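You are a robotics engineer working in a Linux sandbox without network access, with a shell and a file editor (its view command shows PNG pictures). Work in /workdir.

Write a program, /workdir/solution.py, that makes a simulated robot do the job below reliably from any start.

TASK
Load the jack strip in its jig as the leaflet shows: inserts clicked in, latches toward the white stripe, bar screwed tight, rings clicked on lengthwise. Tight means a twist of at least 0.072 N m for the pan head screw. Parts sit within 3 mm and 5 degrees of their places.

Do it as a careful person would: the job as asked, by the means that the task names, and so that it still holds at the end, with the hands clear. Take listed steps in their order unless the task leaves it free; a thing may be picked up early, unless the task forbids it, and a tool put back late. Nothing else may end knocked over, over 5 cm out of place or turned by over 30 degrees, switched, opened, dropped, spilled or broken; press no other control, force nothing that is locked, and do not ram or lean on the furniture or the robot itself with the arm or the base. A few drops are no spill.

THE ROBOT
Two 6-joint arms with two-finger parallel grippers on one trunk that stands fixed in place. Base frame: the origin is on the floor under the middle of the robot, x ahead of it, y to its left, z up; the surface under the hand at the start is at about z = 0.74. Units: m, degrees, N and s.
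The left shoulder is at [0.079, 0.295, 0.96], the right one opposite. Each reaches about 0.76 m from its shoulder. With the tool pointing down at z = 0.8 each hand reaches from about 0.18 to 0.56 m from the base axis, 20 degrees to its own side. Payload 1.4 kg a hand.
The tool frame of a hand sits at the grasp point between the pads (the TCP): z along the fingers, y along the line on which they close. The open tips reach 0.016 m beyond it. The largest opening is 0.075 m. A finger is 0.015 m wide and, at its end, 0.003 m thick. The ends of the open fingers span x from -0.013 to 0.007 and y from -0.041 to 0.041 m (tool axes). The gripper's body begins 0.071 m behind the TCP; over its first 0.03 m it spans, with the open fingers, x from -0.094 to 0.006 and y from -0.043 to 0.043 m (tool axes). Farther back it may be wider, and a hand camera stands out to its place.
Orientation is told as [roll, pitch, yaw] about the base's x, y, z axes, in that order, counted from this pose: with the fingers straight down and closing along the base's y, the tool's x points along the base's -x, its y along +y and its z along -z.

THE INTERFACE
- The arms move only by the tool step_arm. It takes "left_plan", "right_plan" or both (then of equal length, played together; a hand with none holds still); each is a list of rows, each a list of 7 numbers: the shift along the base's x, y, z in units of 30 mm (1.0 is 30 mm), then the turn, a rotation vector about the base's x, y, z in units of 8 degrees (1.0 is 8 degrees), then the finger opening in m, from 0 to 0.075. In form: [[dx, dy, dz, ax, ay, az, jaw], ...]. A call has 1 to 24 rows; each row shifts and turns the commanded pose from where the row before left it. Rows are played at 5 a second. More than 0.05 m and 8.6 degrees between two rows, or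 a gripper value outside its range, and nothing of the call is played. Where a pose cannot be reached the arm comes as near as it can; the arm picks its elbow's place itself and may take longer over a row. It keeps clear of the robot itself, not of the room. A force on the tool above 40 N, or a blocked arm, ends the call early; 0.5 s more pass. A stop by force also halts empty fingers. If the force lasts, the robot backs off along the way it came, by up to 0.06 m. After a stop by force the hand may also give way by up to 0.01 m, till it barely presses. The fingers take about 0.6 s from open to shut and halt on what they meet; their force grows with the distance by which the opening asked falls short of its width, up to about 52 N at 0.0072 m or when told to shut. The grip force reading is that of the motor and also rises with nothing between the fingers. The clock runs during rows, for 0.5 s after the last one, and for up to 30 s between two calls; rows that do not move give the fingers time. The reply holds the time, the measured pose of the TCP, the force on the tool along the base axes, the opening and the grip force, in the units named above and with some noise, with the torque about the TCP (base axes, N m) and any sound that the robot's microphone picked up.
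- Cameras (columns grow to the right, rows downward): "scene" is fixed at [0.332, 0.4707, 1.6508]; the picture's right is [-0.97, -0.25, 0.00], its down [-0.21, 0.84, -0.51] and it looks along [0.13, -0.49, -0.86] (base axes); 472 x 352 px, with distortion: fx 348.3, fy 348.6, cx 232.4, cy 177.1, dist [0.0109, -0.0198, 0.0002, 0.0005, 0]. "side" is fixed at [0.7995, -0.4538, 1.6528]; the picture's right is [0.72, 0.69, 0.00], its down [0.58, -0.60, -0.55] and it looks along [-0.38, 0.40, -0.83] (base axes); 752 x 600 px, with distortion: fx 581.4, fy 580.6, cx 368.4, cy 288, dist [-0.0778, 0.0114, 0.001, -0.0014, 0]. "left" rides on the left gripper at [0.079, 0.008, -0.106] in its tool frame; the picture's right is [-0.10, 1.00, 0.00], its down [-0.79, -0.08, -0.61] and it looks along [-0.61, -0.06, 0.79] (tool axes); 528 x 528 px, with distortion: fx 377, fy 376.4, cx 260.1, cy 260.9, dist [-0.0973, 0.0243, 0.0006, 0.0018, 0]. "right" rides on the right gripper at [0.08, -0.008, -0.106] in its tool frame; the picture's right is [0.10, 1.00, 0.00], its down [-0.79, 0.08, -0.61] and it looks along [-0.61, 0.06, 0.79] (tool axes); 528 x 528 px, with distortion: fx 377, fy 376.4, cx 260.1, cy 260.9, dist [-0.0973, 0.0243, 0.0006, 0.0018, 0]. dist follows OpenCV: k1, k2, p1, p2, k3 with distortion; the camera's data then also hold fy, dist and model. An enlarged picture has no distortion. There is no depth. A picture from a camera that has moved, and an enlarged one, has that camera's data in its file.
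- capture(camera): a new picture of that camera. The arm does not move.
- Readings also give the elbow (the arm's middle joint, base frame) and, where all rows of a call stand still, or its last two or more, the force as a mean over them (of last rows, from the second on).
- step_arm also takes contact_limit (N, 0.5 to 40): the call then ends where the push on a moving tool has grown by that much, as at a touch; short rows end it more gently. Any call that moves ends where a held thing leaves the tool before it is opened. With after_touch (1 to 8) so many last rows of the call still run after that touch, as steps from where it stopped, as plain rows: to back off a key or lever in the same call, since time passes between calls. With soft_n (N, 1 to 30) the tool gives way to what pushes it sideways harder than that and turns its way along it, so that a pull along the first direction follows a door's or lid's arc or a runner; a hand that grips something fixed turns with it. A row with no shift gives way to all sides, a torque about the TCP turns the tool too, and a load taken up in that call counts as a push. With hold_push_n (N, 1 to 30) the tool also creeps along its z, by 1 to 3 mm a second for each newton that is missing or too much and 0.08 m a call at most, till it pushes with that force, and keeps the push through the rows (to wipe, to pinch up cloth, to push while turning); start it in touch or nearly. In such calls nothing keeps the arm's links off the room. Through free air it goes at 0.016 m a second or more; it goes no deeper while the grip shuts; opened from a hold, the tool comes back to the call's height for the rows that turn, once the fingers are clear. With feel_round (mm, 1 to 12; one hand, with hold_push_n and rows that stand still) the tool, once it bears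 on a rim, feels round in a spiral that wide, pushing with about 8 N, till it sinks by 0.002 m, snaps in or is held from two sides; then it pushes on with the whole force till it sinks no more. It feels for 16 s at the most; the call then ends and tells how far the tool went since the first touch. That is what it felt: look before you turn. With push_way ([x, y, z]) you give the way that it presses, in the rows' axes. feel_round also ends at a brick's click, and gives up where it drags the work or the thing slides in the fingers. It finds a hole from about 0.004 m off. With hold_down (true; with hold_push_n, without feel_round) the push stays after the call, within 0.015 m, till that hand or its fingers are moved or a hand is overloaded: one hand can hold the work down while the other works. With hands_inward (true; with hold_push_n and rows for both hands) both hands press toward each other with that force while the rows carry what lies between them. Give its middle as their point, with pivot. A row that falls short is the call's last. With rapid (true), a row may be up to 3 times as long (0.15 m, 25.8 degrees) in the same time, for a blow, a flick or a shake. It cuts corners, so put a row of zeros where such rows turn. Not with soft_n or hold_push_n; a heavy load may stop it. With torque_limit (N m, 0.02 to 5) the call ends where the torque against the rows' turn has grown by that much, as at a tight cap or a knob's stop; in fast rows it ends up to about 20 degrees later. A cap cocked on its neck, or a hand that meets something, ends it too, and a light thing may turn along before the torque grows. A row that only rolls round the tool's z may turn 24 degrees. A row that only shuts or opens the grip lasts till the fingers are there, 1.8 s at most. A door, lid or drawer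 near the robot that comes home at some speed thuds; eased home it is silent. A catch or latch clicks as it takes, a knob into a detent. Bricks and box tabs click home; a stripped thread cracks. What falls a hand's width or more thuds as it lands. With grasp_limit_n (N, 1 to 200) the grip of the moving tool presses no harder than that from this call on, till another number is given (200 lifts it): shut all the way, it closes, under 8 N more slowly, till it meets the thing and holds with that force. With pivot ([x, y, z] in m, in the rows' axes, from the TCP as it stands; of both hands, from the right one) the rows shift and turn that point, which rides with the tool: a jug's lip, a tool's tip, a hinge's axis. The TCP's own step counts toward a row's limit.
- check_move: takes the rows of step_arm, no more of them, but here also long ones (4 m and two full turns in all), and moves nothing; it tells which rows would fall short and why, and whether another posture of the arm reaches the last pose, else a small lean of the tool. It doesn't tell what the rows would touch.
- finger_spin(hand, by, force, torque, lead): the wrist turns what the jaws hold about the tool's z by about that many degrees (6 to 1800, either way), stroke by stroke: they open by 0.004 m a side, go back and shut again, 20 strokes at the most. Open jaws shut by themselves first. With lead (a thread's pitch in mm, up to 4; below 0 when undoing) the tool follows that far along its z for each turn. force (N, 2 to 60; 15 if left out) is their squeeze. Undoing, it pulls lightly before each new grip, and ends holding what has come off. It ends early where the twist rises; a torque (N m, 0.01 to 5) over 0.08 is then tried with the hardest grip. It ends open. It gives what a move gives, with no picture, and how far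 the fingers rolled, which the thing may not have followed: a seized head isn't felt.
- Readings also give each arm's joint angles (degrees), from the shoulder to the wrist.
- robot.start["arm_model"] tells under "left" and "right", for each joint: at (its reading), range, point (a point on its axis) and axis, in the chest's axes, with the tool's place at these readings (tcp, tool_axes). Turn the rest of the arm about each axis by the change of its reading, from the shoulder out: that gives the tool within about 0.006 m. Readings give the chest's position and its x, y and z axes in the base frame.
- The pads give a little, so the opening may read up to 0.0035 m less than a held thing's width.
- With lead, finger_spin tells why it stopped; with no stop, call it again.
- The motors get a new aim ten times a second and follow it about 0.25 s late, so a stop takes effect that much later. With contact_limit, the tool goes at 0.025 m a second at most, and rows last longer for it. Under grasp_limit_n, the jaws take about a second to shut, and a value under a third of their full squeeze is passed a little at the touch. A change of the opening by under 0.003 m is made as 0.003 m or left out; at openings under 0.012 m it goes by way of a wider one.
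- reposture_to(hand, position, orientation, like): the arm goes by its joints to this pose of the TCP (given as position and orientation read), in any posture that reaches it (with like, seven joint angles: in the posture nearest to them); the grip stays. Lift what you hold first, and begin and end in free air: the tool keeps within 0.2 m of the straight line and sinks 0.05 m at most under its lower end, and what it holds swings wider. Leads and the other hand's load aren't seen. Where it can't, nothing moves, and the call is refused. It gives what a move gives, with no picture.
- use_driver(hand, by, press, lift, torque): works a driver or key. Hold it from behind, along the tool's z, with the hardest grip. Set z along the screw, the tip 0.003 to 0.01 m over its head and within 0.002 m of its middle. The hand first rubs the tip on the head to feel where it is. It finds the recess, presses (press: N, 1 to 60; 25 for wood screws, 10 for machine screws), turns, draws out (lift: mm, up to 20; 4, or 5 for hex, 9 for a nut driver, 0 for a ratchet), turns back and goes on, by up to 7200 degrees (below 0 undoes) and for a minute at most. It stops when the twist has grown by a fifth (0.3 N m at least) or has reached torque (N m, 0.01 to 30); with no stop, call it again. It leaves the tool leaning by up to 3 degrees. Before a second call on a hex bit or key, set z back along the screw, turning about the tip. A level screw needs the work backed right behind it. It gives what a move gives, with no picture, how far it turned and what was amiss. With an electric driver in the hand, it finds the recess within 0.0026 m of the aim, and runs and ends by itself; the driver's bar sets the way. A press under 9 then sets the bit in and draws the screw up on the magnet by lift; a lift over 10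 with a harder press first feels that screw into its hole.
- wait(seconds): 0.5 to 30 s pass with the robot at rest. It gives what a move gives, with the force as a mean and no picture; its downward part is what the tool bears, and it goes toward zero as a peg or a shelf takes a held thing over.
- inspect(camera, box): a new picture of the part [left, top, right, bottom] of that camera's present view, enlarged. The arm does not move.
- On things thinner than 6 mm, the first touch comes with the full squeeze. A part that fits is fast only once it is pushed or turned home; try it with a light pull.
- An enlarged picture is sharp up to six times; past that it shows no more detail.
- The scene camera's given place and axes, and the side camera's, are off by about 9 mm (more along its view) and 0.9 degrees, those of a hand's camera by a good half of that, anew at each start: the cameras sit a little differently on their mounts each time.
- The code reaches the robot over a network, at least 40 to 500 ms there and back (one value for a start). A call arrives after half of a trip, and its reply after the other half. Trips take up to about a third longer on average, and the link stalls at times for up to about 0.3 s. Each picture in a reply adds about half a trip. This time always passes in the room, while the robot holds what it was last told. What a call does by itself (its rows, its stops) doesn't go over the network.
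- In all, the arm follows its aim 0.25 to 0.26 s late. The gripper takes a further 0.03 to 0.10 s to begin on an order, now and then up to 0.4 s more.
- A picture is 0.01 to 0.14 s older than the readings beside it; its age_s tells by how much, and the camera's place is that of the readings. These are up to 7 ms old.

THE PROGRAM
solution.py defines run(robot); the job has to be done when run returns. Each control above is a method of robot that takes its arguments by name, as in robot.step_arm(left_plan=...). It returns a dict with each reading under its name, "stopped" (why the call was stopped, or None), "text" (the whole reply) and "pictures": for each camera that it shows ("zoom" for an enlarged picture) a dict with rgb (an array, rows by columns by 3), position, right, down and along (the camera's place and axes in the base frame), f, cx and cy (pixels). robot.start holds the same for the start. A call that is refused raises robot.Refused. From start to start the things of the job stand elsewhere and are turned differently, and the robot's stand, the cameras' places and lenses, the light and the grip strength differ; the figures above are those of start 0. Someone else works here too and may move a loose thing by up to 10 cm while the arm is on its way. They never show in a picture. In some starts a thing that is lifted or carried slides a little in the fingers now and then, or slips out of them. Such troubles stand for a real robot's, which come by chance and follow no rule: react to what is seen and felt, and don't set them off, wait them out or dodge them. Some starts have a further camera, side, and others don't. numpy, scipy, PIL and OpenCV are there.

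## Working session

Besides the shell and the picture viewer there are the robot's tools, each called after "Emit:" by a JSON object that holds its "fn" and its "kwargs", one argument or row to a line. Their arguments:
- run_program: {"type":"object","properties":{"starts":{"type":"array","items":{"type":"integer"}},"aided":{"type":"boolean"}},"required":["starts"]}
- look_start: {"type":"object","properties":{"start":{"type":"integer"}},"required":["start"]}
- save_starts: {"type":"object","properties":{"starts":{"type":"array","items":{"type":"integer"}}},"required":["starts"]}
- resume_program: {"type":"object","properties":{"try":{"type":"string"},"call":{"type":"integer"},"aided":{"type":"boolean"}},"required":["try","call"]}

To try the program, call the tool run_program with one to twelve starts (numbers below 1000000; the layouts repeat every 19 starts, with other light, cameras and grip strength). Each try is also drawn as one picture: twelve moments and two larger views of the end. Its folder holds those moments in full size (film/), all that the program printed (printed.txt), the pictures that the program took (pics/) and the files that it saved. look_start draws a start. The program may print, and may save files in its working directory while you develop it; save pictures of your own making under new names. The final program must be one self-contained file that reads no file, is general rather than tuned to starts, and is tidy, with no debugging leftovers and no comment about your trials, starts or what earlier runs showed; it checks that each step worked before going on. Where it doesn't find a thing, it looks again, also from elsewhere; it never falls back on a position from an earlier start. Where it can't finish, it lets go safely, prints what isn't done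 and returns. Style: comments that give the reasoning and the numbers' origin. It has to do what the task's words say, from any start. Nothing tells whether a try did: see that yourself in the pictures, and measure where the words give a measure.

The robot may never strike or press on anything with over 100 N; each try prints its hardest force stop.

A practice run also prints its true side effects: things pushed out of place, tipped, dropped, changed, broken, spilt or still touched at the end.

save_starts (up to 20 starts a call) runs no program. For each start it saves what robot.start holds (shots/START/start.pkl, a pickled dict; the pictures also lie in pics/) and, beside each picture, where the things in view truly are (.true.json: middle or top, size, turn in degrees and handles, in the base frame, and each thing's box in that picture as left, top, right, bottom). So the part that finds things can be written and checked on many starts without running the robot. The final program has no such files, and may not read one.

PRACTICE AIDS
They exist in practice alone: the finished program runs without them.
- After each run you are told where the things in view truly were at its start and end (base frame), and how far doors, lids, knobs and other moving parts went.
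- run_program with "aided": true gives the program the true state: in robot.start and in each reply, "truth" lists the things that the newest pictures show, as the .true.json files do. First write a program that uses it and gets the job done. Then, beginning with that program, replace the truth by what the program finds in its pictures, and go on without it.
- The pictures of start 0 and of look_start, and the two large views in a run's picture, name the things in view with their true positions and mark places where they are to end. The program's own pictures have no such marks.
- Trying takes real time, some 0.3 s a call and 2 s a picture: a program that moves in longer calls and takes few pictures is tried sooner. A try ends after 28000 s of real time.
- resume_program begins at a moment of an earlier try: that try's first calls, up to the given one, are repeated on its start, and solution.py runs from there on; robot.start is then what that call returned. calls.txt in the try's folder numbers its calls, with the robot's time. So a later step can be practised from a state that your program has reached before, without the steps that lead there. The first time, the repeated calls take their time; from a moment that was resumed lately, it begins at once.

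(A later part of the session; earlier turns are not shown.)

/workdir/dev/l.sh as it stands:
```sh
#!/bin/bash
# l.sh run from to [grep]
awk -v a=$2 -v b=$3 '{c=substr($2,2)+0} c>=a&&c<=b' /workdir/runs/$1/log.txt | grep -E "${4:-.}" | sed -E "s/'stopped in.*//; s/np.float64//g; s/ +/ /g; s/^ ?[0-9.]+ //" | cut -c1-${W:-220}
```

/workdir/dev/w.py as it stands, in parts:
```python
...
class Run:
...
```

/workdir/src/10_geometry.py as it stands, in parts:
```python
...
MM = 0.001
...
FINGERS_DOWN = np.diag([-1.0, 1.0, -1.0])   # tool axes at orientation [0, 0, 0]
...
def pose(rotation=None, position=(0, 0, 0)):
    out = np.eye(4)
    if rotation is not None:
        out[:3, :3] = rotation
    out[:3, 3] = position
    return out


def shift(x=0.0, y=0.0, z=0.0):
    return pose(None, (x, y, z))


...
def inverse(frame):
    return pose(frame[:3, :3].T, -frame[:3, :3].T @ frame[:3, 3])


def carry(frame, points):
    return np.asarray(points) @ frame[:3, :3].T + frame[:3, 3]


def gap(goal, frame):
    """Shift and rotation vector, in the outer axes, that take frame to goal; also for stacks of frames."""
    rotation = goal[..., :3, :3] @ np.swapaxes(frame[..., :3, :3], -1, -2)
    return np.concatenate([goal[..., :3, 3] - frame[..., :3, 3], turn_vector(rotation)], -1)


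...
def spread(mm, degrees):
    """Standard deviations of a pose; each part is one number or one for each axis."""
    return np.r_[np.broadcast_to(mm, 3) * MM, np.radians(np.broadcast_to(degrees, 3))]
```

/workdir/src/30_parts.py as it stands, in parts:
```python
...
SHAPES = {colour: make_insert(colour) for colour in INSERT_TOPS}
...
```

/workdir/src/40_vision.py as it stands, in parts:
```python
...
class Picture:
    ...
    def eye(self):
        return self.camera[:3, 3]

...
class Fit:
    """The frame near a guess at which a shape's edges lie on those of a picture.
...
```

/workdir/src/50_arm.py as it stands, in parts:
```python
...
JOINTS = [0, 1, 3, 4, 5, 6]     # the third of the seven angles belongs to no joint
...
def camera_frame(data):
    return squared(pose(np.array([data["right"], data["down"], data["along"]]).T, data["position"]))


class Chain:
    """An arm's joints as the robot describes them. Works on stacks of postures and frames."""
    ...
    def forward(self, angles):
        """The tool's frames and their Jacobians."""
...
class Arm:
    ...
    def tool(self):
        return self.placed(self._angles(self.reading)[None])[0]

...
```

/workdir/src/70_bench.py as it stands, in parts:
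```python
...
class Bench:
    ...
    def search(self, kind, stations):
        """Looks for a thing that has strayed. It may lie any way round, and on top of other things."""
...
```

```bash
cd /workdir/dev; W=150 ./l.sh 019_start39 527 560 | grep -vE "travel| mv " | head -60
```

```text
c530 fit spot p302 white [-106. 242.8 -31. 0.5 0.4 -24.8] 0.67 [ 1.33 -4.03 0.21 0.24 0.27 0.02]
c530 fit latch p302 white [-106. 242.8 -31. 0.5 0.4 -24.8] 4.69
c532 at grip [-0.99 0.59 1.28 0.14 0.28 0.1 ]
c533 TRUE white coax coupler [0.401, 0.245, 0.757] -115.00 0
c533 gripped [-0.71 -0.99 0.63 0.22 0.45 -0.17]
c534 TRUE white coax coupler [0.402, 0.245, 0.778] -115.00 0
c535 fit held p303 white [-106.6 243.1 -9.6 0.5 0.4 -25.1] 0.40 [-0.01 0.27 0.27 -0.33 -0.07 0.38] [11.07 0.27 39.24]
c535 leaving [(4.172605493366323), (12.91799689346537)]
c536 TRUE white coax coupler [0.506, 0.05, 0.815] -90.00 1
c537 TRUE white coax coupler [0.503, 0.051, 0.813] -90.00 1
c537 fit tie p304 strip [ 1.7 1.8 0.4 0.1 0.5 -0.2] 0.58 [2.18 1.74 0.42]
c537 fit held p305 white [-2.1 44.7 29.6 -0.6 -0.9 0.2] 0.61 [ 0.5 -0.02 -0.88 0.22 -0.1 -0.09] [11.57 0.25 38.36]
c537 line_up miss [ 2.09 4.04 -0.37 0.63 0.94 -0.18]
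c538 TRUE white coax coupler [0.501, 0.053, 0.813] -90.00 1
c539 fit tie p306 strip [ 2.3 1.8 0.4 -0.1 0.1 0.2] 0.60 [2.12 1.79 0.33]
c539 fit held p307 white [-5.1 46. 28.4 0.3 -0.1 0. ] 0.59 [-0.51 -0.07 1.1 -0.09 0.24 0.1 ] [11.06 0.18 39.46]
c539 line_up miss [ 5.1 2.71 0.84 -0.27 0.07 -0.01]
c540 TRUE white coax coupler [0.506, 0.056, 0.814] -90.00 0
c541 TRUE white coax coupler [0.501, 0.059, 0.808] -90.00 1
c541 fit tie p308 strip [ 2. -1.3 1.1 -0. 0. -0. ] 0.60 [ 2.01 -1.29 1.12]
c541 fit held p309 white [-4.8 52. 24.2 0.6 0.6 0. ] 0.52 [ 0.19 -0.03 -0.37 0.14 -0.08 0.04] [11.24 0.14 39.09]
c541 line_up miss [ 4.82 -3.21 5. -0.59 -0.63 -0.03]
c542 TRUE white coax coupler [0.505, 0.057, 0.815] -90.00 1
c543 TRUE white coax coupler [0.503, 0.058, 0.812] -90.00 1
c543 fit tie p310 strip [ 1.9 -1. -0.1 0. 0.1 0. ] 0.59 [ 1.92 -1.02 -0.1 ]
c543 fit held p311 white [-2.9 51.9 28.5 0.1 0.2 0.1] 0.63 [ 0.21 0.03 -0.49 0.01 -0.09 -0.09] [11.45 0.17 38.6 ]
c543 line_up miss [ 2.87 -3.12 0.73 -0.13 -0.16 -0.14]
c544 TRUE white coax coupler [0.506, 0.056, 0.814] -90.00 1
c545 fit tie p312 strip [-0.8 -0.4 0.4 0. -0. -0.1] 0.58 [-0.75 -0.44 0.4 ]
c545 fit held p313 white [ 0.6 49.8 30.5 -0.5 -0.6 0.2] 0.61 [-0.06 -0.06 0.11 0.03 -0.05 -0.08] [11.4 0.12 38.71]
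c545 line_up miss [-0.65 -1.06 -1.31 0.45 0.62 -0.21]
c546 TRUE yellow phone jack [0.505, 0.068, 0.775] -91.00 1
c546 TRUE white coax coupler [0.507, 0.055, 0.807] -90.00 4
c547 fit tie p314 strip [-5. -5.4 -4.5 0.3 -0.1 -0.1] 0.63 [-4.99 -5.5 -4.28]
c547 line_up miss [ -1.48 -5.73 -18.63 1.27 0.15 -0.53]
c548 TRUE blue data jack [0.505, 0.03, 0.775] -90.00 1
c548 TRUE yellow phone jack [0.506, 0.069, 0.776] -90.00 1
c548 TRUE white coax coupler [0.51, 0.045, 0.798] -70.00 49
c548 TRUE green fiber coupler [0.505, -0.087, 0.777] -90.00 0
c549 TRUE white coax coupler [0.51, 0.045, 0.798] -71.00 51
c549 fit tie p316 strip [ 1.9 2.7 -1.1 0.3 0.7 0.2] 0.63 [ 1.82 2.66 -1.04]
c549 line_up miss [-4.69 13.97 -5.95 3.21 1.53 0.23]
c550 TRUE yellow phone jack [0.506, 0.069, 0.776] -90.00 2
c550 TRUE white coax coupler [0.51, 0.045, 0.798] -73.00 53
c551 fit tie p318 strip [ 0.5 1. -0. 0.2 0.1 0.1] 0.62 [0.43 1.03 0.08]
c551 line_up miss [-4.95 14.54 -4.63 3.51 1.44 0.67]
c552 TRUE white coax coupler [0.51, 0.045, 0.797] -73.00 55
c553 TRUE white coax coupler [0.51, 0.045, 0.797] -74.00 55
c553 fit tie p320 strip [ 0.1 -0.2 0.4 0.1 0.1 -0. ] 0.61 [ 0.16 -0.24 0.4 ]
c553 line_up miss [-4.89 14.64 -3.93 3.68 1.21 0.72]
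c554 TRUE yellow phone jack [0.506, 0.069, 0.776] -90.00 3
c554 TRUE white coax coupler [0.51, 0.045, 0.797] -75.00 57
c555 fit tie p322 strip [-0.4 -0.3 0.2 0. 0.1 0. ] 0.61 [-0.36 -0.31 0.24]
c555 line_up miss [-4.88 14.75 -3.23 3.71 1.16 0.53]
c556 TRUE white coax coupler [0.51, 0.045, 0.797] -76.00 58
c557 fit tie p324 strip [-0.9 0.4 -0.4 0. 0.1 0. ] 0.62 [-0.85 0.41 -0.34]
c557 line_up miss [-4.94 14.99 -2.47 3.78 1.19 0.19]
c558 TRUE white coax coupler [0.51, 0.045, 0.797] -78.00 60
c559 TRUE blue data jack [0.506, 0.03, 0.775] -90.00 1
c559 TRUE yellow phone jack [0.506, 0.069, 0.776] -90.00 4
```

```bash
cd /workdir/dev; cat d.py; python3 d.py 019_start39 3 0.9 p304:tie p305:held p312:tie p313:held p314:tie p303:held | tail -1; W=150 ./l.sh 019_start39 535 548 " mv "
```

```text
from w import *
# d.py run cols scale p55[:tag] ...
R=Run(sys.argv[1]);ims=[];k=float(sys.argv[3])
for a in sys.argv[4:]:
    n,_,tag=a.partition(':');n=int(n.lstrip('p'));F=[f for f in R.fits if f['pic']==n and f['tag']!='latch' and (not tag or f['tag']==tag)]
    ims.append(overlay(R.pic(n,not F or F[0]['kind']!='fingers'),[(SHAPES[f['kind']],f['frame']) for f in F[-1:]],k,[(SHAPES[a],b) for f in F[-1:] for a,b in f['others']],spacing=5,text='p%d '%n+' '.join('%s %.2f'%(f['tag'],f['score']) for f in F)))
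grid(ims,int(sys.argv[2]));print(ims[0].shape)
(475, 475, 3)
c536 mv l 19 [ 2.8 48.8 71.6] lag [ 2.8 -2.9 1.3 -0.8 -1.2 -0.1] F [-10.2 5.7 -0.7] T [-0.09, -0.05, -0.03] jaw 7.90 38.60 
c538 mv l 1 [-1.8 51.2 69.5] lag [-1. -1.3 0.2 -0.2 -0.3 0.1] F [ 1.4 -1.2 0.6] T [0.0, -0.02, 0.03] jaw 7.90 38.20 
c540 mv l 1 [-0.9 53.5 66.9] lag [-2.1 0.9 -2.3 0.3 0.2 0.2] F [ 8.7 -5.3 -0.5] T [0.04, 0.07, 0.01] jaw 7.90 38.50 
c542 mv l 1 [-0.1 53.2 68.8] lag [-1.6 0.6 -2.8 0.4 0.5 0.2] F [ 4.5 -2.7 1.2] T [0.06, 0.01, -0.02] jaw 7.90 38.00 
c544 mv l 1 [ 0. 52.8 70.5] lag [-0.6 0.8 -1.5 0.1 0.1 0.2] F [-6.9 3.5 -0.6] T [0.01, -0.05, -0.02] jaw 7.90 38.50 
c546 mv l 6 [-2.7 52.9 58.5] lag [-3.8 0.3 12.2 -0.4 0.4 0.5] F [-7.3 3.2 15. ] T [0.04, -0.11, -0.04] jaw 7.90 38.50 
c548 mv l 3 [ 5.4 43.5 48. ] lag [-0. -9.2 14.3 -2.9 -0. 0.5] F [-4. 1.4 18.7] T [-0.12, -0.08, 0.02] jaw 7.90 37.10 
```

View /workdir/pics/m.png

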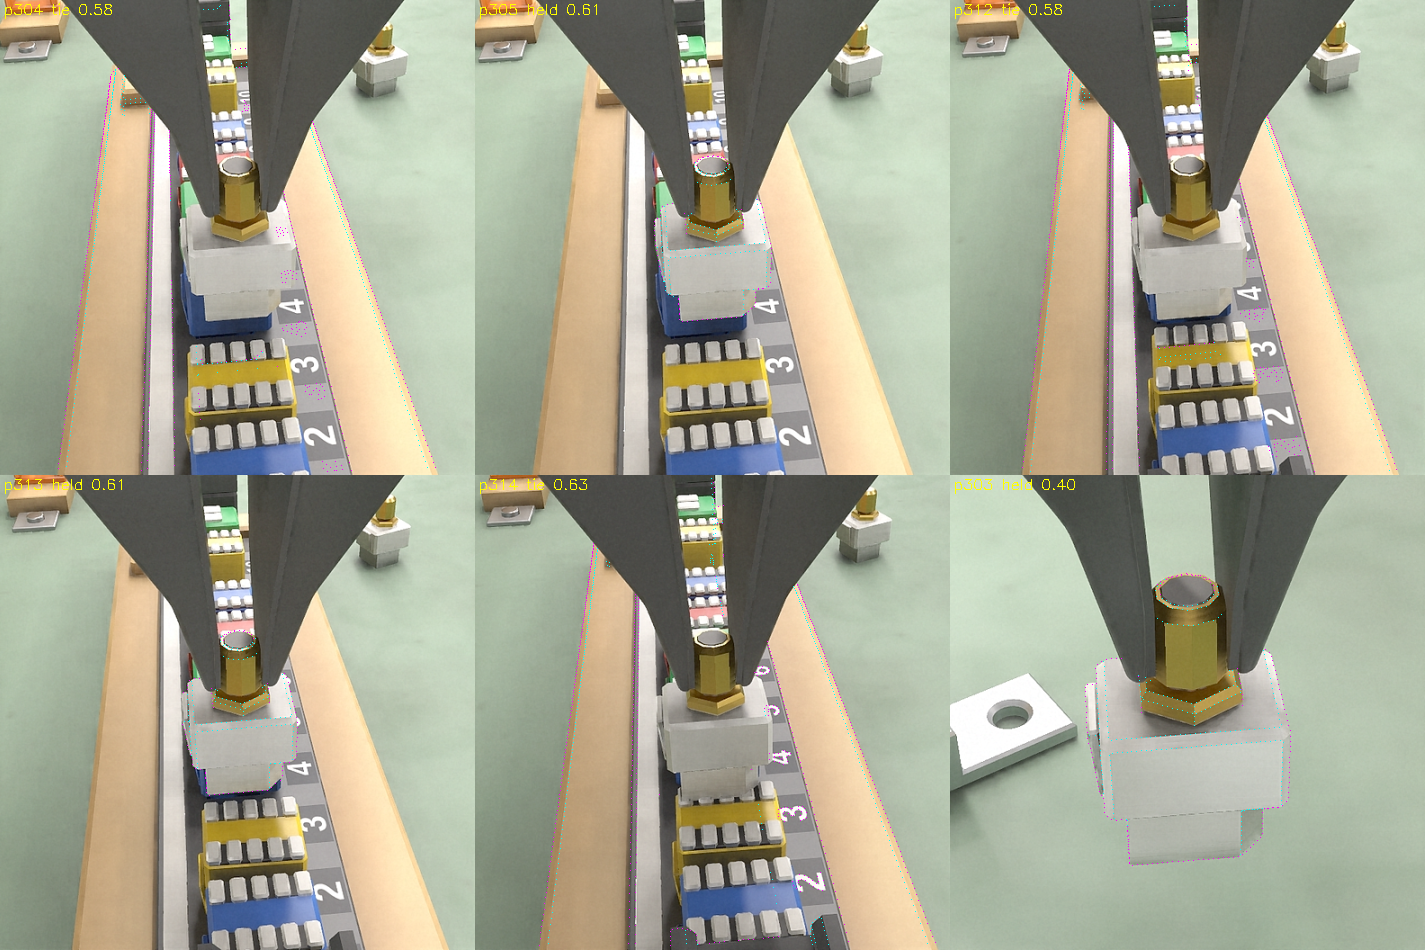

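```bash
cd /workdir; cat src/40_vision.py; cat dev/w.py; cat src/05_dev.py
```

```text
# ---------------------------------------------------------------------------
# Fitting shapes to pictures by their edges
# ---------------------------------------------------------------------------

def tones(rgb):
    """Log brightness and two log colour ratios: differences in them survive a change of light."""
    r, g, b = np.moveaxis(np.log(np.asarray(rgb, np.float32) + 20), -1, 0)   # 20 tames dark grain
    return np.stack([(r + g + b) / 3, r - g, (r + g) / 2 - b], -1).astype(np.float32)


PAINT_TONES = tones(list(COLOURS.values()))


class Picture:
    """A picture without distortion, its camera's frame, and the (shape, frame) of what blocks its view."""

    def __init__(self, data, camera, blinds=()):
        self.rgb, self.f = data["rgb"], data["f"]
        self.centre = np.array([data["cx"], data["cy"]])
        self.size = np.array(self.rgb.shape[1::-1])
        self.tones = tones(cv2.GaussianBlur(self.rgb.astype(np.float32), (0, 0), 0.7))
        self.camera, self.blinds = camera, list(blinds)

    @property
    def eye(self):
        return self.camera[:3, 3]

    def pixels(self, points):
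        seen = carry(inverse(self.camera), points)
        return seen[..., :2] / np.maximum(seen[..., 2:], 1e-3) * self.f + self.centre

    def span(self, point, length):
        """How many pixels a length covers at a point."""
        return length * self.f / np.linalg.norm(point - self.eye)

    def holds(self, pixels):
        return (pixels > 3).all(-1) & (pixels < self.size - 4).all(-1)

    def rays(self, pixels):
        flat = (np.asarray(pixels, float) - self.centre) / self.f
        return unit(np.concatenate([flat, np.ones_like(flat[..., :1])], -1)) @ self.camera[:3, :3].T

    def places(self, pixels, height):
        """Where the rays through pixels cross a level plane."""
        rays = self.rays(pixels)
        return self.eye + rays * (height - self.eye[2]) / np.minimum(rays[..., 2:], -1e-3)

    def sample(self, pixels):
        return cv2.remap(self.tones, pixels.astype(np.float32), None, cv2.INTER_LINEAR,
                         borderMode=cv2.BORDER_REPLICATE)


def cast_all(things, origin, rays):
    """Distance, paint and normal where rays first meet any of the (shape, frame) things."""
    distance, paint, normal = np.full(len(rays), 9.0), np.zeros(len(rays), int), np.zeros((len(rays), 3))
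    for shape, frame in things:
        d, p, n = shape.cast(carry(inverse(frame), origin), rays @ frame[:3, :3])
        first = d < distance
        distance[first], paint[first], normal[first] = d[first], p[first], n[first]
    return distance, paint, normal


class Outline:
    """Points on those edges of a shape that a picture should show, given what else is in view."""

    def __init__(self, picture, shape, frame, others=(), spacing=5.0):
        ends = picture.pixels(carry(frame, shape.edges))
        counts = np.minimum(np.linalg.norm(ends[:, 1] - ends[:, 0], axis=1) / spacing + 0.6, 600).astype(int)
        edge = np.repeat(np.arange(len(counts)), counts)
        share = (np.arange(len(edge)) - (np.cumsum(counts) - counts)[edge] + 0.5) / counts[edge]
        points = shape.edges[edge, 0] + share[:, None] * (shape.edges[edge, 1] - shape.edges[edge, 0])
        seen = carry(frame, points)
        pixels = picture.pixels(seen)
        inside = picture.holds(pixels)
        edge, points, seen, pixels = edge[inside], points[inside], seen[inside], pixels[inside]
        ahead = seen + 1e-4 * unit(shape.edges[edge, 1] - shape.edges[edge, 0]) @ frame[:3, :3].T
        across = unit(picture.pixels(ahead) - pixels)[:, ::-1] * (1, -1)
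        # One ray at the point tells whether it is hidden, one to each side what meets there.
        rays = picture.rays(np.vstack([pixels, pixels - 0.4 * across, pixels + 0.4 * across]))
        distance, paint, normal = cast_all([(shape, frame), *others, *picture.blinds], picture.eye, rays)
        distance, paint, normal = distance.reshape(3, -1), paint.reshape(3, -1), normal.reshape(3, -1, 3)
        border = paint[1] != paint[2]
        crease = (normal[1] * normal[2]).sum(1) < 0.8
        keep = (distance[0] > np.linalg.norm(seen - picture.eye, axis=1) - 0.1 * MM) & (border | crease)
        keep &= (paint != PAINTS.index("unknown")).all(0)
        self.points, self.pixels, self.across = points[keep], pixels[keep], across[keep]
        # A mirroring face may be lighter or darker than its neighbour, but is hardly ever the same.
        shiny, white, steel, table = ((paint[1:, keep] == PAINTS.index(name)).any(0)
                                      for name in ("shiny", "white", "steel", "table"))
        self.border = border[keep] | shiny
        self.either_way = shiny | (table & (white | steel))   # in shadow these two are darker than the table
        self.edge = edge[keep]  #DEV
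        self.change = unit(PAINT_TONES[paint[2, keep]] - PAINT_TONES[paint[1, keep]])

    def evidence(self, slopes, chosen=slice(None)):
        """From 0 to 1: how much colour slopes across the outline (chosen points x places x 3) look like it."""
        strength = np.linalg.norm(slopes, axis=-1)
        agreement = np.einsum("npc,nc->np", slopes, self.change[chosen]) / (strength + 1e-6)
        # A crease shows only as the light happens to fall, so it counts less than a change of colour.
        weight = np.where(self.border[chosen, None], np.clip(0.25 + 1.25 * agreement, 0, 1),
                          0.5 * (slopes[..., 0] / (strength + 1e-6)) ** 2)
        return np.maximum(weight, self.either_way[chosen, None]) * strength / (strength + 0.12)

    def profiles(self, picture, reach):
        """Offsets in pixels across the outline, and the evidence for an edge at each."""
        offsets = np.arange(-reach - 1, reach + 1.01, 0.5)
        line = self.pixels[:, None] + offsets[:, None] * self.across[:, None]
        along = (self.across[:, ::-1] * (1, -1))[:, None]
        values = sum(picture.sample(line + k * along) for k in (-1.5, 0, 1.5)) / 3
        slopes = values[:, 4:] - values[:, :-4]
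        # Only the crest of a slope is an edge: without this a strong edge would be several pixels wide.
        strength = np.linalg.norm(slopes, axis=-1)
        crest = strength / (cv2.dilate(strength, np.ones((1, 7), np.uint8)) + 1e-6)
        return offsets[2:-2], self.evidence(slopes) * crest ** 6


class Fit:
    """The frame near a guess at which a shape's edges lie on those of a picture.

    loose holds the guess's standard deviations along and about the world's axes, or is their
    covariance. score is the mean evidence on the colour borders, weight the inverse covariance
    that the picture alone gives.
    """

    def __init__(self, picture, shape, guess, loose, others=(), reaches=(10, 4), start=None):
        self.frame = guess if start is None else start
        self.score, self.count, self.weight = 0.0, 0, np.zeros((6, 6))
        for reach in reaches:
            self.outline = Outline(picture, shape, self.frame, others)
            if self.outline.border.sum() < 8:
                self.score = 0.0
                return
            self._settle(picture, guess, np.linalg.inv(loose if loose.ndim == 2 else np.diag(loose ** 2)), reach)

    def _settle(self, picture, guess, prior, reach):
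        outline = self.outline
        offsets, evidence = outline.profiles(picture, reach)
        # Each point is drawn to the edges near it; "near" narrows from round to round.
        for width in np.geomspace(reach / 2, 0.7, 12):
            now = ((picture.pixels(carry(self.frame, outline.points)) - outline.pixels) * outline.across).sum(1)
            nearness = np.exp(-0.5 * ((offsets - now[:, None]) / width) ** 2)
            pull = evidence ** 2 * nearness
            total = pull.sum(1) + 1e-9
            miss = pull @ offsets / total - now
            trust = total / (total + 0.3)
            seen = carry(inverse(picture.camera) @ self.frame, outline.points)
            slope = np.c_[outline.across, -(outline.across * seen[:, :2]).sum(1) / seen[:, 2]]
            slope = slope * (picture.f / seen[:, 2:]) @ picture.camera[:3, :3].T
            jacobian = np.c_[slope, np.cross(outline.points @ self.frame[:3, :3].T, slope)]
            # Neighbouring points err together, so each counts as if it were good to 3 widths only.
            weighted = jacobian.T * trust / (3 * width) ** 2
            self.weight = weighted @ jacobian
            step = np.linalg.solve(self.weight + prior, weighted @ miss + prior @ gap(guess, self.frame))
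            self.frame = stepped(self.frame, step)
        self.support = (evidence * np.exp(-0.5 * ((offsets - now[:, None]) / 1.2) ** 2)).max(1)
        self.score = self.support[outline.border].mean()
        self.count = int(outline.border.sum())


def slide(picture, shape, guess, reach, others=()):
    """The guess moved across the line of sight, by up to reach pixels, to where it matches best."""
    outline = Outline(picture, shape, guess, others, spacing=8.0)
    chosen = np.flatnonzero(outline.border)
    if len(chosen) < 8:
        return guess, 0.0
    chosen = chosen[np.linspace(0, len(chosen) - 1, min(len(chosen), 250)).astype(int)]
    stride = max(1.5, reach / 16)
    steps = np.arange(-(reach // stride), reach // stride + 1) * stride
    moves = np.array(list(itertools.product(steps, steps)))
    soft = cv2.GaussianBlur(picture.tones, (0, 0), 0.5 * stride)
    places = outline.pixels[chosen, None] + moves
    side = stride * outline.across[chosen, None]
    before, after = (cv2.remap(soft, (places + k * side).astype(np.float32), None, cv2.INTER_LINEAR,
                               borderMode=cv2.BORDER_REPLICATE) for k in (-1, 1))
    scores = outline.evidence(after - before, chosen).mean(0)
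    middle = outline.pixels[chosen].mean(0)
    old, new = picture.rays([middle, middle + moves[scores.argmax()]])
    distance = np.linalg.norm(carry(guess, outline.points[chosen].mean(0)) - picture.eye)
    return shift(*(new - old) * distance) @ guess, scores.max()


import os;os.environ["OMP_NUM_THREADS"]="1";os.environ["OPENBLAS_NUM_THREADS"]="1"
import sys,glob
for f in sorted(glob.glob('/workdir/src/*.py')): exec(compile(open(f).read(),f,'exec'))
def start(s): return pickle.load(open(f'/workdir/shots/{s}/start.pkl','rb'))
def grid(ims,cols=2,out='/workdir/pics/m.png'):
    ims=list(ims)
    while len(ims)%cols: ims.append(np.zeros_like(ims[0]))
    cv2.imwrite(out,np.vstack([np.hstack(ims[i:i+cols]) for i in range(0,len(ims),cols)]))
def overlay(pic,things,k=1,others=(),spacing=3,text='',gamma=.8):
    im=cv2.resize((255*(pic.rgb[:,:,::-1]/255)**gamma).astype(np.uint8),None,fx=k,fy=k,interpolation=cv2.INTER_CUBIC if k>1 else cv2.INTER_AREA)
    for i,(s,T) in enumerate(things):
        o=Outline(pic,s,T,[t for j,t in enumerate(things) if j!=i]+list(others),spacing=spacing/k)
        for p,b in zip(o.pixels,o.border):
            q=np.round((p+.5)*k-.5).astype(int); im[q[1],q[0]]=(255,0,255) if b else (255,255,0)
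    im=np.ascontiguousarray(im[::-1,::-1]);cv2.putText(im,text,(3,14),0,.5,(0,255,255),1);return im
class Run:
    def __init__(s,name):
        s.dir=glob.glob(f'/workdir/runs/{name}')[0];s.D=pickle.load(open(s.dir+'/dev.pkl','rb'));s.fits=s.D['fits']
        s.files=sorted(glob.glob(s.dir+'/pics/*_zoom.png'),key=lambda f:int(os.path.basename(f).split('_')[0]))
        s.zooms=[i+1 for i,c in enumerate(s.D['calls']) if c[0]=='inspect']
    def rgb(s,call): return cv2.imread(s.files[s.zooms.index(call)])[:,:,::-1].copy()
    def pic(s,n,blind=True):
        p=s.D['pics'][n];q=Picture(dict(p['data'],rgb=s.rgb(p['call'])),p['camera'],[(make_hand(p['opening']),p['tool'])] if blind else []);q.number=n;q.tool=p['tool'];q.opening=p['opening'];return q
    def draw(s,f,k=.7): return overlay(s.pic(f['pic'],f['kind']!='fingers'),[(SHAPES[f['kind']],f['frame'])],k,[(SHAPES[a],b) for a,b in f['others']],text='%s p%d %s %.2f'%(f['tag'],f['pic'],f['kind'],f['score']))
import pickle, time  #DEV
np.set_printoptions(suppress=True, linewidth=250, precision=2)  #DEV
U = np.array([1e3, 1e3, 1e3, 57.3, 57.3, 57.3])  #DEV
DEV = dict(lines=[], pics=[], fits=[], calls=[], clock=0.0, echo=False, n=0)  #DEV
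def log(*a):  #DEV
    line = '%6.1f c%d ' % (DEV['clock'], len(DEV['calls'])) + ' '.join('%.2f' % x if isinstance(x, float) else str(x) for x in a)  #DEV
    DEV['lines'].append(line)  #DEV
    if DEV['echo']: print(line)  #DEV
def trace(arm, rows, options):  #DEV
    r = arm.reply  #DEV
    extra = [l for l in r['text'].split('\n') if not l.startswith(('left_', 'right_', 'chest', 'clock', 'left joints', 'right joints'))]  #DEV
    log('  mv', arm.side[0], rows, (arm.tool[:3, 3] * 1e3).round(1), 'lag', (gap(arm.reading, arm.command) * U).round(1), 'F', arm.force, 'T', r[arm.side + '_ft_torque'], 'jaw', arm.opening * 1e3, r[arm.side + '_grasp_force'], options or '', r['stopped'] or '', extra or '')  #DEV
def numbered(arm, data, picture):  #DEV
    picture.number = len(DEV['pics'])  #DEV
    DEV['pics'].append(dict(call=len(DEV['calls']), side=arm.side, data={k: v for k, v in data.items() if k != 'rgb'}, camera=picture.camera, tool=arm.tool, opening=arm.opening))  #DEV
    return picture  #DEV
def noted(tag, picture, kind, frame, score, others=(), **more):  #DEV
    DEV['fits'].append(dict(tag=tag, pic=picture.number, kind=kind, frame=frame, score=score, others=[(t.kind, t.frame) for t in others], **more))  #DEV
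    log('  fit', tag, 'p%d' % picture.number, kind, (gap(frame, np.eye(4)) * U).round(1), float(score), *[v for k, v in more.items() if isinstance(v, (float, str))])  #DEV
class Recorder:  #DEV
    def __init__(s, robot): s.robot, s.start, s.Refused = robot, robot.start, robot.Refused  #DEV
    def __getattr__(s, name):  #DEV
        def call(**k):  #DEV
            r = getattr(s.robot, name)(**k)  #DEV
            DEV['clock'] = r.get('clock') or DEV['clock']  #DEV
            DEV['calls'].append((name, k, dict(r, pictures={c: {a: b for a, b in p.items() if a != 'rgb'} for c, p in r.get('pictures', {}).items()})))  #DEV
            for t in r.get('truth') or []:  #DEV
                now = (t.get('centre'), t.get('yaw'), t.get('tilt'))  #DEV
                if (t['name'], str(now)) not in DEV.setdefault('told', set()): DEV['told'].add((t['name'], str(now))); log('  TRUE', t['name'], *now)  #DEV
            return r  #DEV
        return call  #DEV
    def save(s):  #DEV
        open('log.txt', 'w').write('\n'.join(DEV['lines']) + '\n')  #DEV
        pickle.dump(dict(DEV, start=s.start), open('dev.pkl', 'wb'))  #DEV
```

```bash
cd /workdir/dev; cat > ti.py <<'E'
from w import *
import re
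for name in sys.argv[1:]:
    R=Run(name);first=set();fresh=True
    for l in R.D['lines']:
        if ' travel ' in l: fresh=True
        m=re.search(r'fit tie p(\d+)',l)
        if m:
            if fresh: first.add(int(m[1]))
            fresh=False
    n=0;t0=time.time();big=[]
    for f in R.fits:
        if f['tag']!='tie' or f['pic'] not in first: continue
        pic=R.pic(f['pic']);others=[(SHAPES[a],b) for a,b in f['others']];n+=1
        at=pic.tool[:3,3]*(1,1,0)
        fits=[Fit(pic,SHAPES['strip'],np.eye(4),spread(3,.4),others,(10,4),start=f['frame']@shift(y=y*MM)) for y in (-6,-3,3,6)]
        b=max(fits,key=lambda q:q.score);d=(carry(b.frame,at)-carry(f['frame'],at))*1e3
        big.append(np.abs((carry(b.frame,at)-at)*1e3))
        if np.linalg.norm(d)>1 and b.score>f['score']: print(name,'p%d'%f['pic'],'%.2f -> %.2f'%(f['score'],b.score),d,(carry(b.frame,at)-at)*1e3,flush=True)
    print(name,n,'ties; per fit %.2fs'%((time.time()-t0)/n/4),'max err',np.max(big,0),flush=True)
E
(python3 ti.py 019_start{35,36,37,38,39,40} > ti1.txt &) ; timeout 550 python3 ti.py 019_start{41,42,43,44,45,46} > ti2.txt; sleep 10; cat ti1.txt ti2.txt
```

```text
019_start35 p106 0.59 -> 0.65 [-0.01 -4.94  0.02] [-0.97 -3.37  1.2 ]
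019_start35 28 ties; per fit 0.15s max err [1.92 5.42 2.61]
019_start36 18 ties; per fit 0.14s max err [1.61 5.17 3.54]
019_start37 24 ties; per fit 0.15s max err [1.37 5.28 3.77]
019_start38 25 ties; per fit 0.15s max err [1.46 4.89 2.16]
019_start39 p119 0.58 -> 0.63 [-0.05 -7.83  0.19] [ 13.24 -13.71  12.76]
019_start39 p304 0.58 -> 0.64 [-0.05 -7.95  0.09] [ 1.88 -6.15  0.55]
019_start39 26 ties; per fit 0.16s max err [13.24 13.71 12.76]
019_start40 p74 0.46 -> 0.56 [-0.03 -3.01  0.01] [ 0.63 -4.5   1.18]
019_start41 p119 0.58 -> 0.62 [-0.02 -2.71  0.18] [-0.59 -3.68  1.59]
019_start41 p220 0.26 -> 0.27 [-0.03  1.68  0.  ] [-0.24  4.19 -0.21]
019_start41 p229 0.25 -> 0.26 [-0.05  7.63 -0.04] [-0.1   3.88 -0.38]
019_start41 13 ties; per fit 0.15s max err [1.4  4.88 1.59]
019_start42 22 ties; per fit 0.14s max err [2.19 5.28 3.15]
019_start43 19 ties; per fit 0.14s max err [2.11 4.53 2.62]
019_start44 p102 0.56 -> 0.61 [-0.03 -6.73  0.1 ] [-0.58 -3.6   1.67]
019_start44 p337 0.62 -> 0.63 [-0.   -1.2   0.01] [-0.68 -1.83  1.13]
019_start44 20 ties; per fit 0.14s max err [1.96 5.6  3.13]
019_start45 23 ties; per fit 0.15s max err [1.35 5.49 2.87]
019_start46 p50 0.44 -> 0.54 [ 0.   -2.66  0.17] [-0.36 -4.45  1.06]
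019_start46 p78 0.44 -> 0.53 [-0.01 -2.63  0.3 ] [-1.18 -4.45  0.77]
019_start46 18 ties; per fit 0.15s max err [2.35 5.6  3.8 ]
```

```bash
cd /workdir/dev; cat > sh.py <<'E'
from w import *
rows=[]
for d in sorted(glob.glob('/workdir/runs/'+sys.argv[1])):
    D=pickle.load(open(d+'/dev.pkl','rb'));C=D['calls'];st=D['start']
    def rd(r,side): return pose(Rotation.from_euler('xyz',r[side+'_orientation'],degrees=True).as_matrix()@FINGERS_DOWN,r[side+'_position'])
    M={s:inverse(rd(st,s))@camera_frame(st['pictures'][s]) for s in('left','right')}
    for i,(a,b) in enumerate(zip(C,C[1:])):
        if a[0]=='step_arm' and b[0]=='inspect':
            s=b[1]['camera']
            if s+'_plan' not in a[1]: continue
            g=gap(camera_frame(b[2]['pictures']['zoom'])@inverse(M[s]),rd(a[2],s))
            rows.append((int(d[-2:]),i+1,a[2][s+'_joint angles'][3],np.linalg.norm(g[:3])*1e3,s=='left'))
rows=np.array(rows)
for lo,hi in zip([0,30,32,34,36,38,40,44,48,55,70,90],[30,32,34,36,38,40,44,48,55,70,90,180]):
    m=(rows[:,2]>=lo)&(rows[:,2]<hi)
    if m.any(): print(lo,hi,m.sum(),np.percentile(rows[m,3],[50,75,90,99,100]))
E
python3 sh.py '019*'; grep -n "p119" ../runs/019_start39/log.txt | head -2
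```

```text
0 30 67 [ 1.45  2.1   3.85 10.21 13.17]
30 32 40 [1.46 1.81 2.5  4.47 4.49]
32 34 53 [1.33 1.68 2.05 3.87 4.34]
34 36 59 [1.36 1.66 1.86 3.81 6.02]
36 38 69 [1.28 1.62 1.91 2.92 3.93]
38 40 107 [1.32 1.63 1.79 3.37 7.7 ]
40 44 392 [1.21 1.46 1.67 2.11 2.47]
44 48 562 [1.08 1.39 1.63 2.03 2.31]
48 55 807 [1.04 1.33 1.58 1.98 2.72]
55 70 631 [1.11 1.35 1.66 2.03 2.42]
70 90 244 [0.73 1.03 1.45 1.82 1.9 ]
90 180 281 [0.77 1.18 1.44 1.89 2.02]
449: 405.8 c228   fit tie p119 strip [13.3 -5.9 12.5 -1.1 -1.6 -0.2] 0.58 [12.45 -5.32 12.69]
```

```bash
cd /workdir/dev; W=170 ./l.sh 019_start39 225 232 | head -24; python3 - <<'E'
import pickle
D=pickle.load(open('/workdir/runs/019_start39/dev.pkl','rb'));C=D['calls']
for c in (227,229,536,538,540,542,544):
    a=C[c-1];s='left' if 'left_plan' in a[1] else 'right';print(c,a[2][s+'_joint angles'],a[2]['clock'])
E
sed -n 1,110p ../src/70_bench.py
```

```text
c225 fit held p118 red [ 13.2 266.3 -3.7 0.1 -0.2 164.5] 0.56 [ 1.06 0.09 -1.59 -0. 0.25 0.06] [12.32 0.09 30.4 ]
c225 leaving [(11.038569809126844), (12.863887371243074)]
c225 travel left height 89.85
c226 TRUE red alarm jack [0.499, 0.115, 0.837] -20.00 20
c226 mv l 43 [ -2.5 112.3 86.8] lag [ -3.9 115.6 29.1 19.9 11.6 69.1] F [-7.3 3.6 -0.3] T [0.03, -0.03, 0.08] jaw 20.10 51.30 
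c227 TRUE red alarm jack [0.489, 0.005, 0.796] -89.00 3
c227 mv l 43 [ 1.4 -5.5 62.8] lag [ 1.5 -0.3 1. -0.1 -0.3 0.2] F [-11.9 6.1 -0.5] T [-0.02, -0.01, 0.02] jaw 20.10 50.80 
c228 TRUE red alarm jack [0.493, 0.002, 0.801] -89.00 2
c228 fit tie p119 strip [13.3 -5.9 12.5 -1.1 -1.6 -0.2] 0.58 [12.45 -5.32 12.69]
c228 fit held p120 red [-13. -4.3 18. 1.1 1.3 0.7] 0.52 [ 0.06 0.05 -0.07 -0.19 -0.12 -0.17] [12.39 0.13 30.32]
c228 line_up miss [12.99 -5.42 11.18 -1.09 -1.33 -0.71]
c229 TRUE red alarm jack [0.521, -0.015, 0.835] -90.00 4
c229 mv l 2 [-4.9 -1.3 55. ] lag [-3.6 2.5 -4.2 0.7 1.3 0.3] F [ 8. -4.5 -1.3] T [0.03, 0.04, 0.04] jaw 20.10 50.60 
c230 TRUE red alarm jack [0.521, -0.015, 0.841] -90.00 4
c230 fit tie p121 strip [ 8.3 -3.7 8.9 0.2 -0.2 -0.7] 0.11 [ 8.18 -3.72 8.84]
c230 fit held p121 red [-7.7 -5.5 22.9 1.1 2.1 0.3] 0.38 [-0.02 -0.18 0.09 0.31 0.1 -0.02] [12.37 -0.05 30.41]
c230 line_up miss [ 7.65 -4.26 6.32 -1.09 -2.05 -0.27]
c231 TRUE red alarm jack [0.512, -0.009, 0.823] -90.00 3
c231 mv l 1 [ 3.5 -6.1 62.9] lag [-0.8 0.4 -1.8 0.2 0.5 0.2] F [-3.1 1.8 -0.8] T [0.02, -0.02, 0.07] jaw 20.10 50.90 
c232 fit tie p122 strip [-4.6 -3.8 -9. 1.1 1.5 0.2] 0.52 [-3.8 -4.41 -9.3 ]
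c232 fit held p123 red [ 6.9 -7. 40.2 -1.6 -2.2 -0.1] 0.49 [-0.21 0.02 0.25 -0.08 -0.1 -0.06] [12.15 -0.03 30.67]
c232 line_up miss [ -6.92 -2.73 -11. 1.6 2.22 0.14]
227 [29.5, 65.9, 0.0, 38.2, 64.0, 65.0, -56.7] 405.8
229 [29.2, 71.0, 0.0, 27.1, 70.6, 64.6, -57.3] 409.9
536 [27.0, 63.5, 0.0, 39.4, 71.1, 72.7, -61.5] 911.9
538 [26.7, 65.7, 0.0, 35.2, 75.0, 72.7, -61.8] 914.1
540 [26.2, 68.0, 0.0, 31.3, 77.3, 72.7, -62.2] 916.3
542 [26.1, 69.0, 0.0, 28.7, 78.5, 72.6, -62.2] 919.4
544 [26.2, 68.2, 0.0, 29.9, 77.1, 72.6, -62.2] 921.6
# ---------------------------------------------------------------------------
# The bench: getting about, calibrating and finding things
# ---------------------------------------------------------------------------

GOOD, CLEAR = 0.42, 0.55    # right fits score 0.5 to 0.8, wrong ones mostly under 0.35


def convincing(fit, thing):
    """A shiny screw mirrors what is round it, which wipes out part of its outline."""
    return fit.score > (0.33 if thing.kind == "screw" else GOOD)


def at_rest(mm, degrees, askew=False):
    """How loose a thing at rest is: it may be shifted and turned, but lying flat it has a known tilt."""
    return spread(mm, 10) if askew else spread(mm, (0.6, 0.6, degrees))


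def resting(kind):
    """The frames in which a thing can rest with its middle over the origin, the usual one first."""
    turns = [np.eye(4), spin(X, 90), spin(X, -90), spin(Y, 90), spin(Y, -90), spin(X, 180)]
    turns = {"bar": [np.eye(4), spin(Y, 90), spin(Y, 180)], "ring": turns[1::2],
             "screw": [spin(X, 79), spin(X, 180)]}.get(kind, turns)   # a screw lies on its head's rim and its tip
    frames = []
    for frame in turns[:1 if kind in HOLDERS else None]:
        corners = carry(frame, SHAPES[kind].points)
        middle = (corners.min(0) + corners.max(0)) / 2
        frames.append(shift(-middle[0], -middle[1], TABLE - corners[:, 2].min()) @ frame)
    return frames


def dropped(ground, shape, turns, eye, point):
    """For each turn, the frame of a shape as low on the line from an eye through a point as the ground allows."""
    line = eye + np.outer((TABLE + np.arange(0, 0.1, MM) - eye[2]) / (point - eye)[2], point - eye)
    moves, cloud, frames = np.array([shift(*place) for place in line]), shape.cloud(4 * MM), []
    for frame in turns:
        along = moves @ pose(frame[:3, :3]) @ shift(*-shape.middle)
        frames.append(along[(ground.room(along, cloud, [0])[0] > -MM / 2).argmax()])
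    return frames


class Bench:
    def __init__(self, robot):
        self.arms = [Arm(robot, side) for side in ("left", "right")]
        self.strip = Thing("strip", np.eye(4))
        self.things = [self.strip]
        self.clutter = None       # cells of the ground that hold something unknown, or were never seen
        self.table_colour = {}
        self.swings = itertools.cycle((0, 30, -30))   # each sweep looks from other sides than the last
        self.busy = None          # the arm that is over the bench; the other one waits at its side
        self.held = None          # the thing in the busy hand
        self.lost = None          # a thing that was not where it should be
        self.hold, self.width = None, None   # its frame in the tool's, and its width between the pads

    def others(self, *things):
        return [thing for thing in self.things if thing not in things]

    def ground(self, *without):
        return Ground(self.others(self.held, *without), self.clutter)

    # --- getting about

    def park(self, arm):
        self.travel(arm, arm.stand @ shift(0.22, 0.45 * arm.outward, 0.95) @ facing(30 * arm.outward, 0))
        self.busy = None

    def travel(self, arm, goal, jaw=None):
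        """Up, across by the joints (a straight line could leave the arm's reach), and down to a frame."""
        if self.busy not in (None, arm):
            self.park(self.busy)
        self.busy = arm
        arm.anchor()
        points, ground = hand_cloud(arm, arm.opening, arm.opening if jaw is None else jaw), self.ground()
        if self.held:
            points = np.vstack([points, carry(self.hold, self.held.shape.cloud(5 * MM))])
        ends = np.array([arm.aim, goal])
        for height in ends[:, 2, 3].min() + np.arange(0, 0.2, 0.01):
            tops = ends.copy()
            tops[:, 2, 3] = np.maximum(ends[:, 2, 3], height)
            first, second = arm.postures(tops)[0]
            count = int(np.degrees(np.abs(second - first).max()) / 5) + 2
            eased = (1 - np.cos(np.linspace(0, np.pi, count + 1)))[:, None] / 2
            way = arm.placed(np.linspace(first, second, 4 * count))
            if ground.room(way, points, [10]).min() > 10 * MM:
                break
        log('travel', arm.side, 'height', height * 1e3)  #DEV
        if not arm.play(np.vstack([first + eased * (second - first), arm.postures([goal])[0]]), jaw=jaw, rest=1):
            raise Trouble(f"the {arm.side} arm was stopped on its way")

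    def vantage(self, arm, point, distance, yaw=None):
        """Goes where the camera sees a point from above, in the half of its view that the fingers leave free."""
        choices = list(itertools.product(range(-120, 121, 15), range(-40, 11, 10)))
        sight = carry(arm.mount, distance * unit(np.array([0, -0.33, 1])))
        frames = [shift(*point) @ pose(arm.stand[:3, :3]) @ facing(*choice) @ shift(*-sight) for choice in choices]
        slack = arm.postures(frames)[1]
        yaws, tilts = np.transpose(choices)
        costs = abs(tilts) + (0.1 * abs(yaws) if yaw is None else abs(yaws - yaw)) + 1000 * (slack < 6)
        if costs.min() > 1000:
            return False
        self.travel(arm, frames[costs.argmin()])
        return True

    # --- calibrating

    def calibrate(self):
        for arm in self.arms:
            self.park(arm)
        for arm in self.arms:
            self.find_fingers(arm)
            self.find_strip(arm)
            # Turning the hand far both ways tells the wrist's errors from the camera's.
```

```bash
cd /workdir/dev; cat > t5.py <<'E'
from w import *
D=pickle.load(open('/workdir/runs/019_start39/dev.pkl','rb'));C=D['calls'];ch=Chain(D['start'],'left');st=D['start']
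def rd(r,side): return pose(Rotation.from_euler('xyz',r[side+'_orientation'],degrees=True).as_matrix()@FINGERS_DOWN,r[side+'_position'])
M=inverse(rd(st,'left'))@camera_frame(st['pictures']['left'])
for c in list(range(227,238))+list(range(536,546)):
    a=C[c-1];r=a[2];T=[t['centre'] for t in r.get('truth') or [] if t['name'].startswith('red' if c<500 else 'white') and t['centre'][2]>.78]
    if a[0]=='inspect':
        z=r['pictures']['zoom'];print(c,'pic',(camera_frame(z)@inverse(M))[:3,3]*1e3,z.get('age_s'),r.get('clock'),T)
    else:
        q=np.radians(r['left_joint angles'])[JOINTS]
        print(c,r['clock'],np.array(r['left_position'])*1e3,ch.forward(q[None])[0][0][:3,3]*1e3,np.degrees(q),T)
print(np.degrees(ch.limits))
for e in range(0,60,5):
    q=np.radians([0,60,e,60,90,0]);f,J=ch.forward(q[None]);print(e,np.linalg.svd(J[0]*np.array([1,1,1,.2,.2,.2])[:,None])[1][-1].round(4),end='; ')
E
python3 t5.py
```

```text
227 405.8 [511.    2.3 825.9] [511.12   2.04 826.17] [ 29.5  65.9  38.2  64.   65.  -56.7] [[0.489, 0.005, 0.796]]
228 pic [509.19   2.41 825.81] 0.022 None [[0.493, 0.002, 0.801]]
229 409.9 [516.5   1.6 830.5] [516.79   1.03 830.66] [ 29.2  71.   27.1  70.6  64.6 -57.3] [[0.521, -0.015, 0.835]]
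230 pic [514.83   1.34 830.96] 0.03 None [[0.521, -0.015, 0.841]]
231 413.5 [524.8  -3.2 837.8] [525.02  -3.78 838.19] [ 29.2  69.8  28.1  68.1  64.5 -57.6] [[0.512, -0.009, 0.823]]
232 pic [524.24  -3.64 838.38] 0.043 None [[0.512, -0.009, 0.823]]
233 417.3 [519.   -5.1 829.1] [518.99  -5.03 828.93] [ 29.7  70.6  28.4  68.4  64.8 -57.3] [[0.508, -0.009, 0.815]]
234 pic [518.18  -5.9  829.64] 0.044 None [[0.507, -0.009, 0.814]]
235 420.8 [517.6  -6.2 828.5] [517.44  -7.01 828.78] [ 30.   71.1  27.4  69.   65.  -56.8] [[0.506, -0.01, 0.815]]
236 pic [516.35  -6.82 828.89] 0.021 None [[0.505, -0.009, 0.813]]
237 424.0 [516.8  -5.1 827.6] [517.37  -5.18 827.84] [ 29.8  71.3  27.2  69.3  64.9 -56.6] [[0.503, -0.009, 0.812]]
536 911.9 [511.6  56.2 836.7] [511.6   55.55 836.4 ] [ 27.   63.5  39.4  71.1  72.7 -61.5] [[0.506, 0.05, 0.815]]
537 pic [508.49  56.43 835.3 ] 0.03 None [[0.503, 0.051, 0.813]]
538 914.1 [509.5  60.3 835.6] [509.48  59.75 836.01] [ 26.7  65.7  35.2  75.   72.7 -61.8] [[0.501, 0.053, 0.813]]
539 pic [508.34  59.91 835.71] 0.047 None [[0.501, 0.053, 0.813]]
540 916.3 [512.4  64.3 833.5] [512.51  63.36 833.33] [ 26.2  68.   31.3  77.3  72.7 -62.2] [[0.506, 0.056, 0.814]]
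541 pic [510.95  63.86 832.6 ] 0.044 None [[0.501, 0.059, 0.808]]
542 919.4 [515.3  62.7 836.3] [515.26  62.67 836.04] [ 26.1  69.   28.7  78.5  72.6 -62.2] [[0.505, 0.057, 0.815]]
543 pic [514.51  62.58 836.13] 0.041 None [[0.503, 0.058, 0.812]]
544 921.6 [517.4  61.2 837.6] [517.64  60.5  837.68] [ 26.2  68.2  29.9  77.1  72.6 -62.2] [[0.506, 0.056, 0.814]]
545 pic [516.79  60.53 838.28] 0.024 None [[0.506, 0.056, 0.814]]
[[-148.  -88.   29.  -88.    2. -118.]
 [ 173.  118.  175.   88.  178.  118.]]
0 0.0166; 5 0.0104; 10 0.0044; 15 0.0015; 20 0.0072; 25 0.0128; 30 0.0183; 35 0.0236; 40 0.0289; 45 0.034; 50 0.0391; 55 0.0441; 
```

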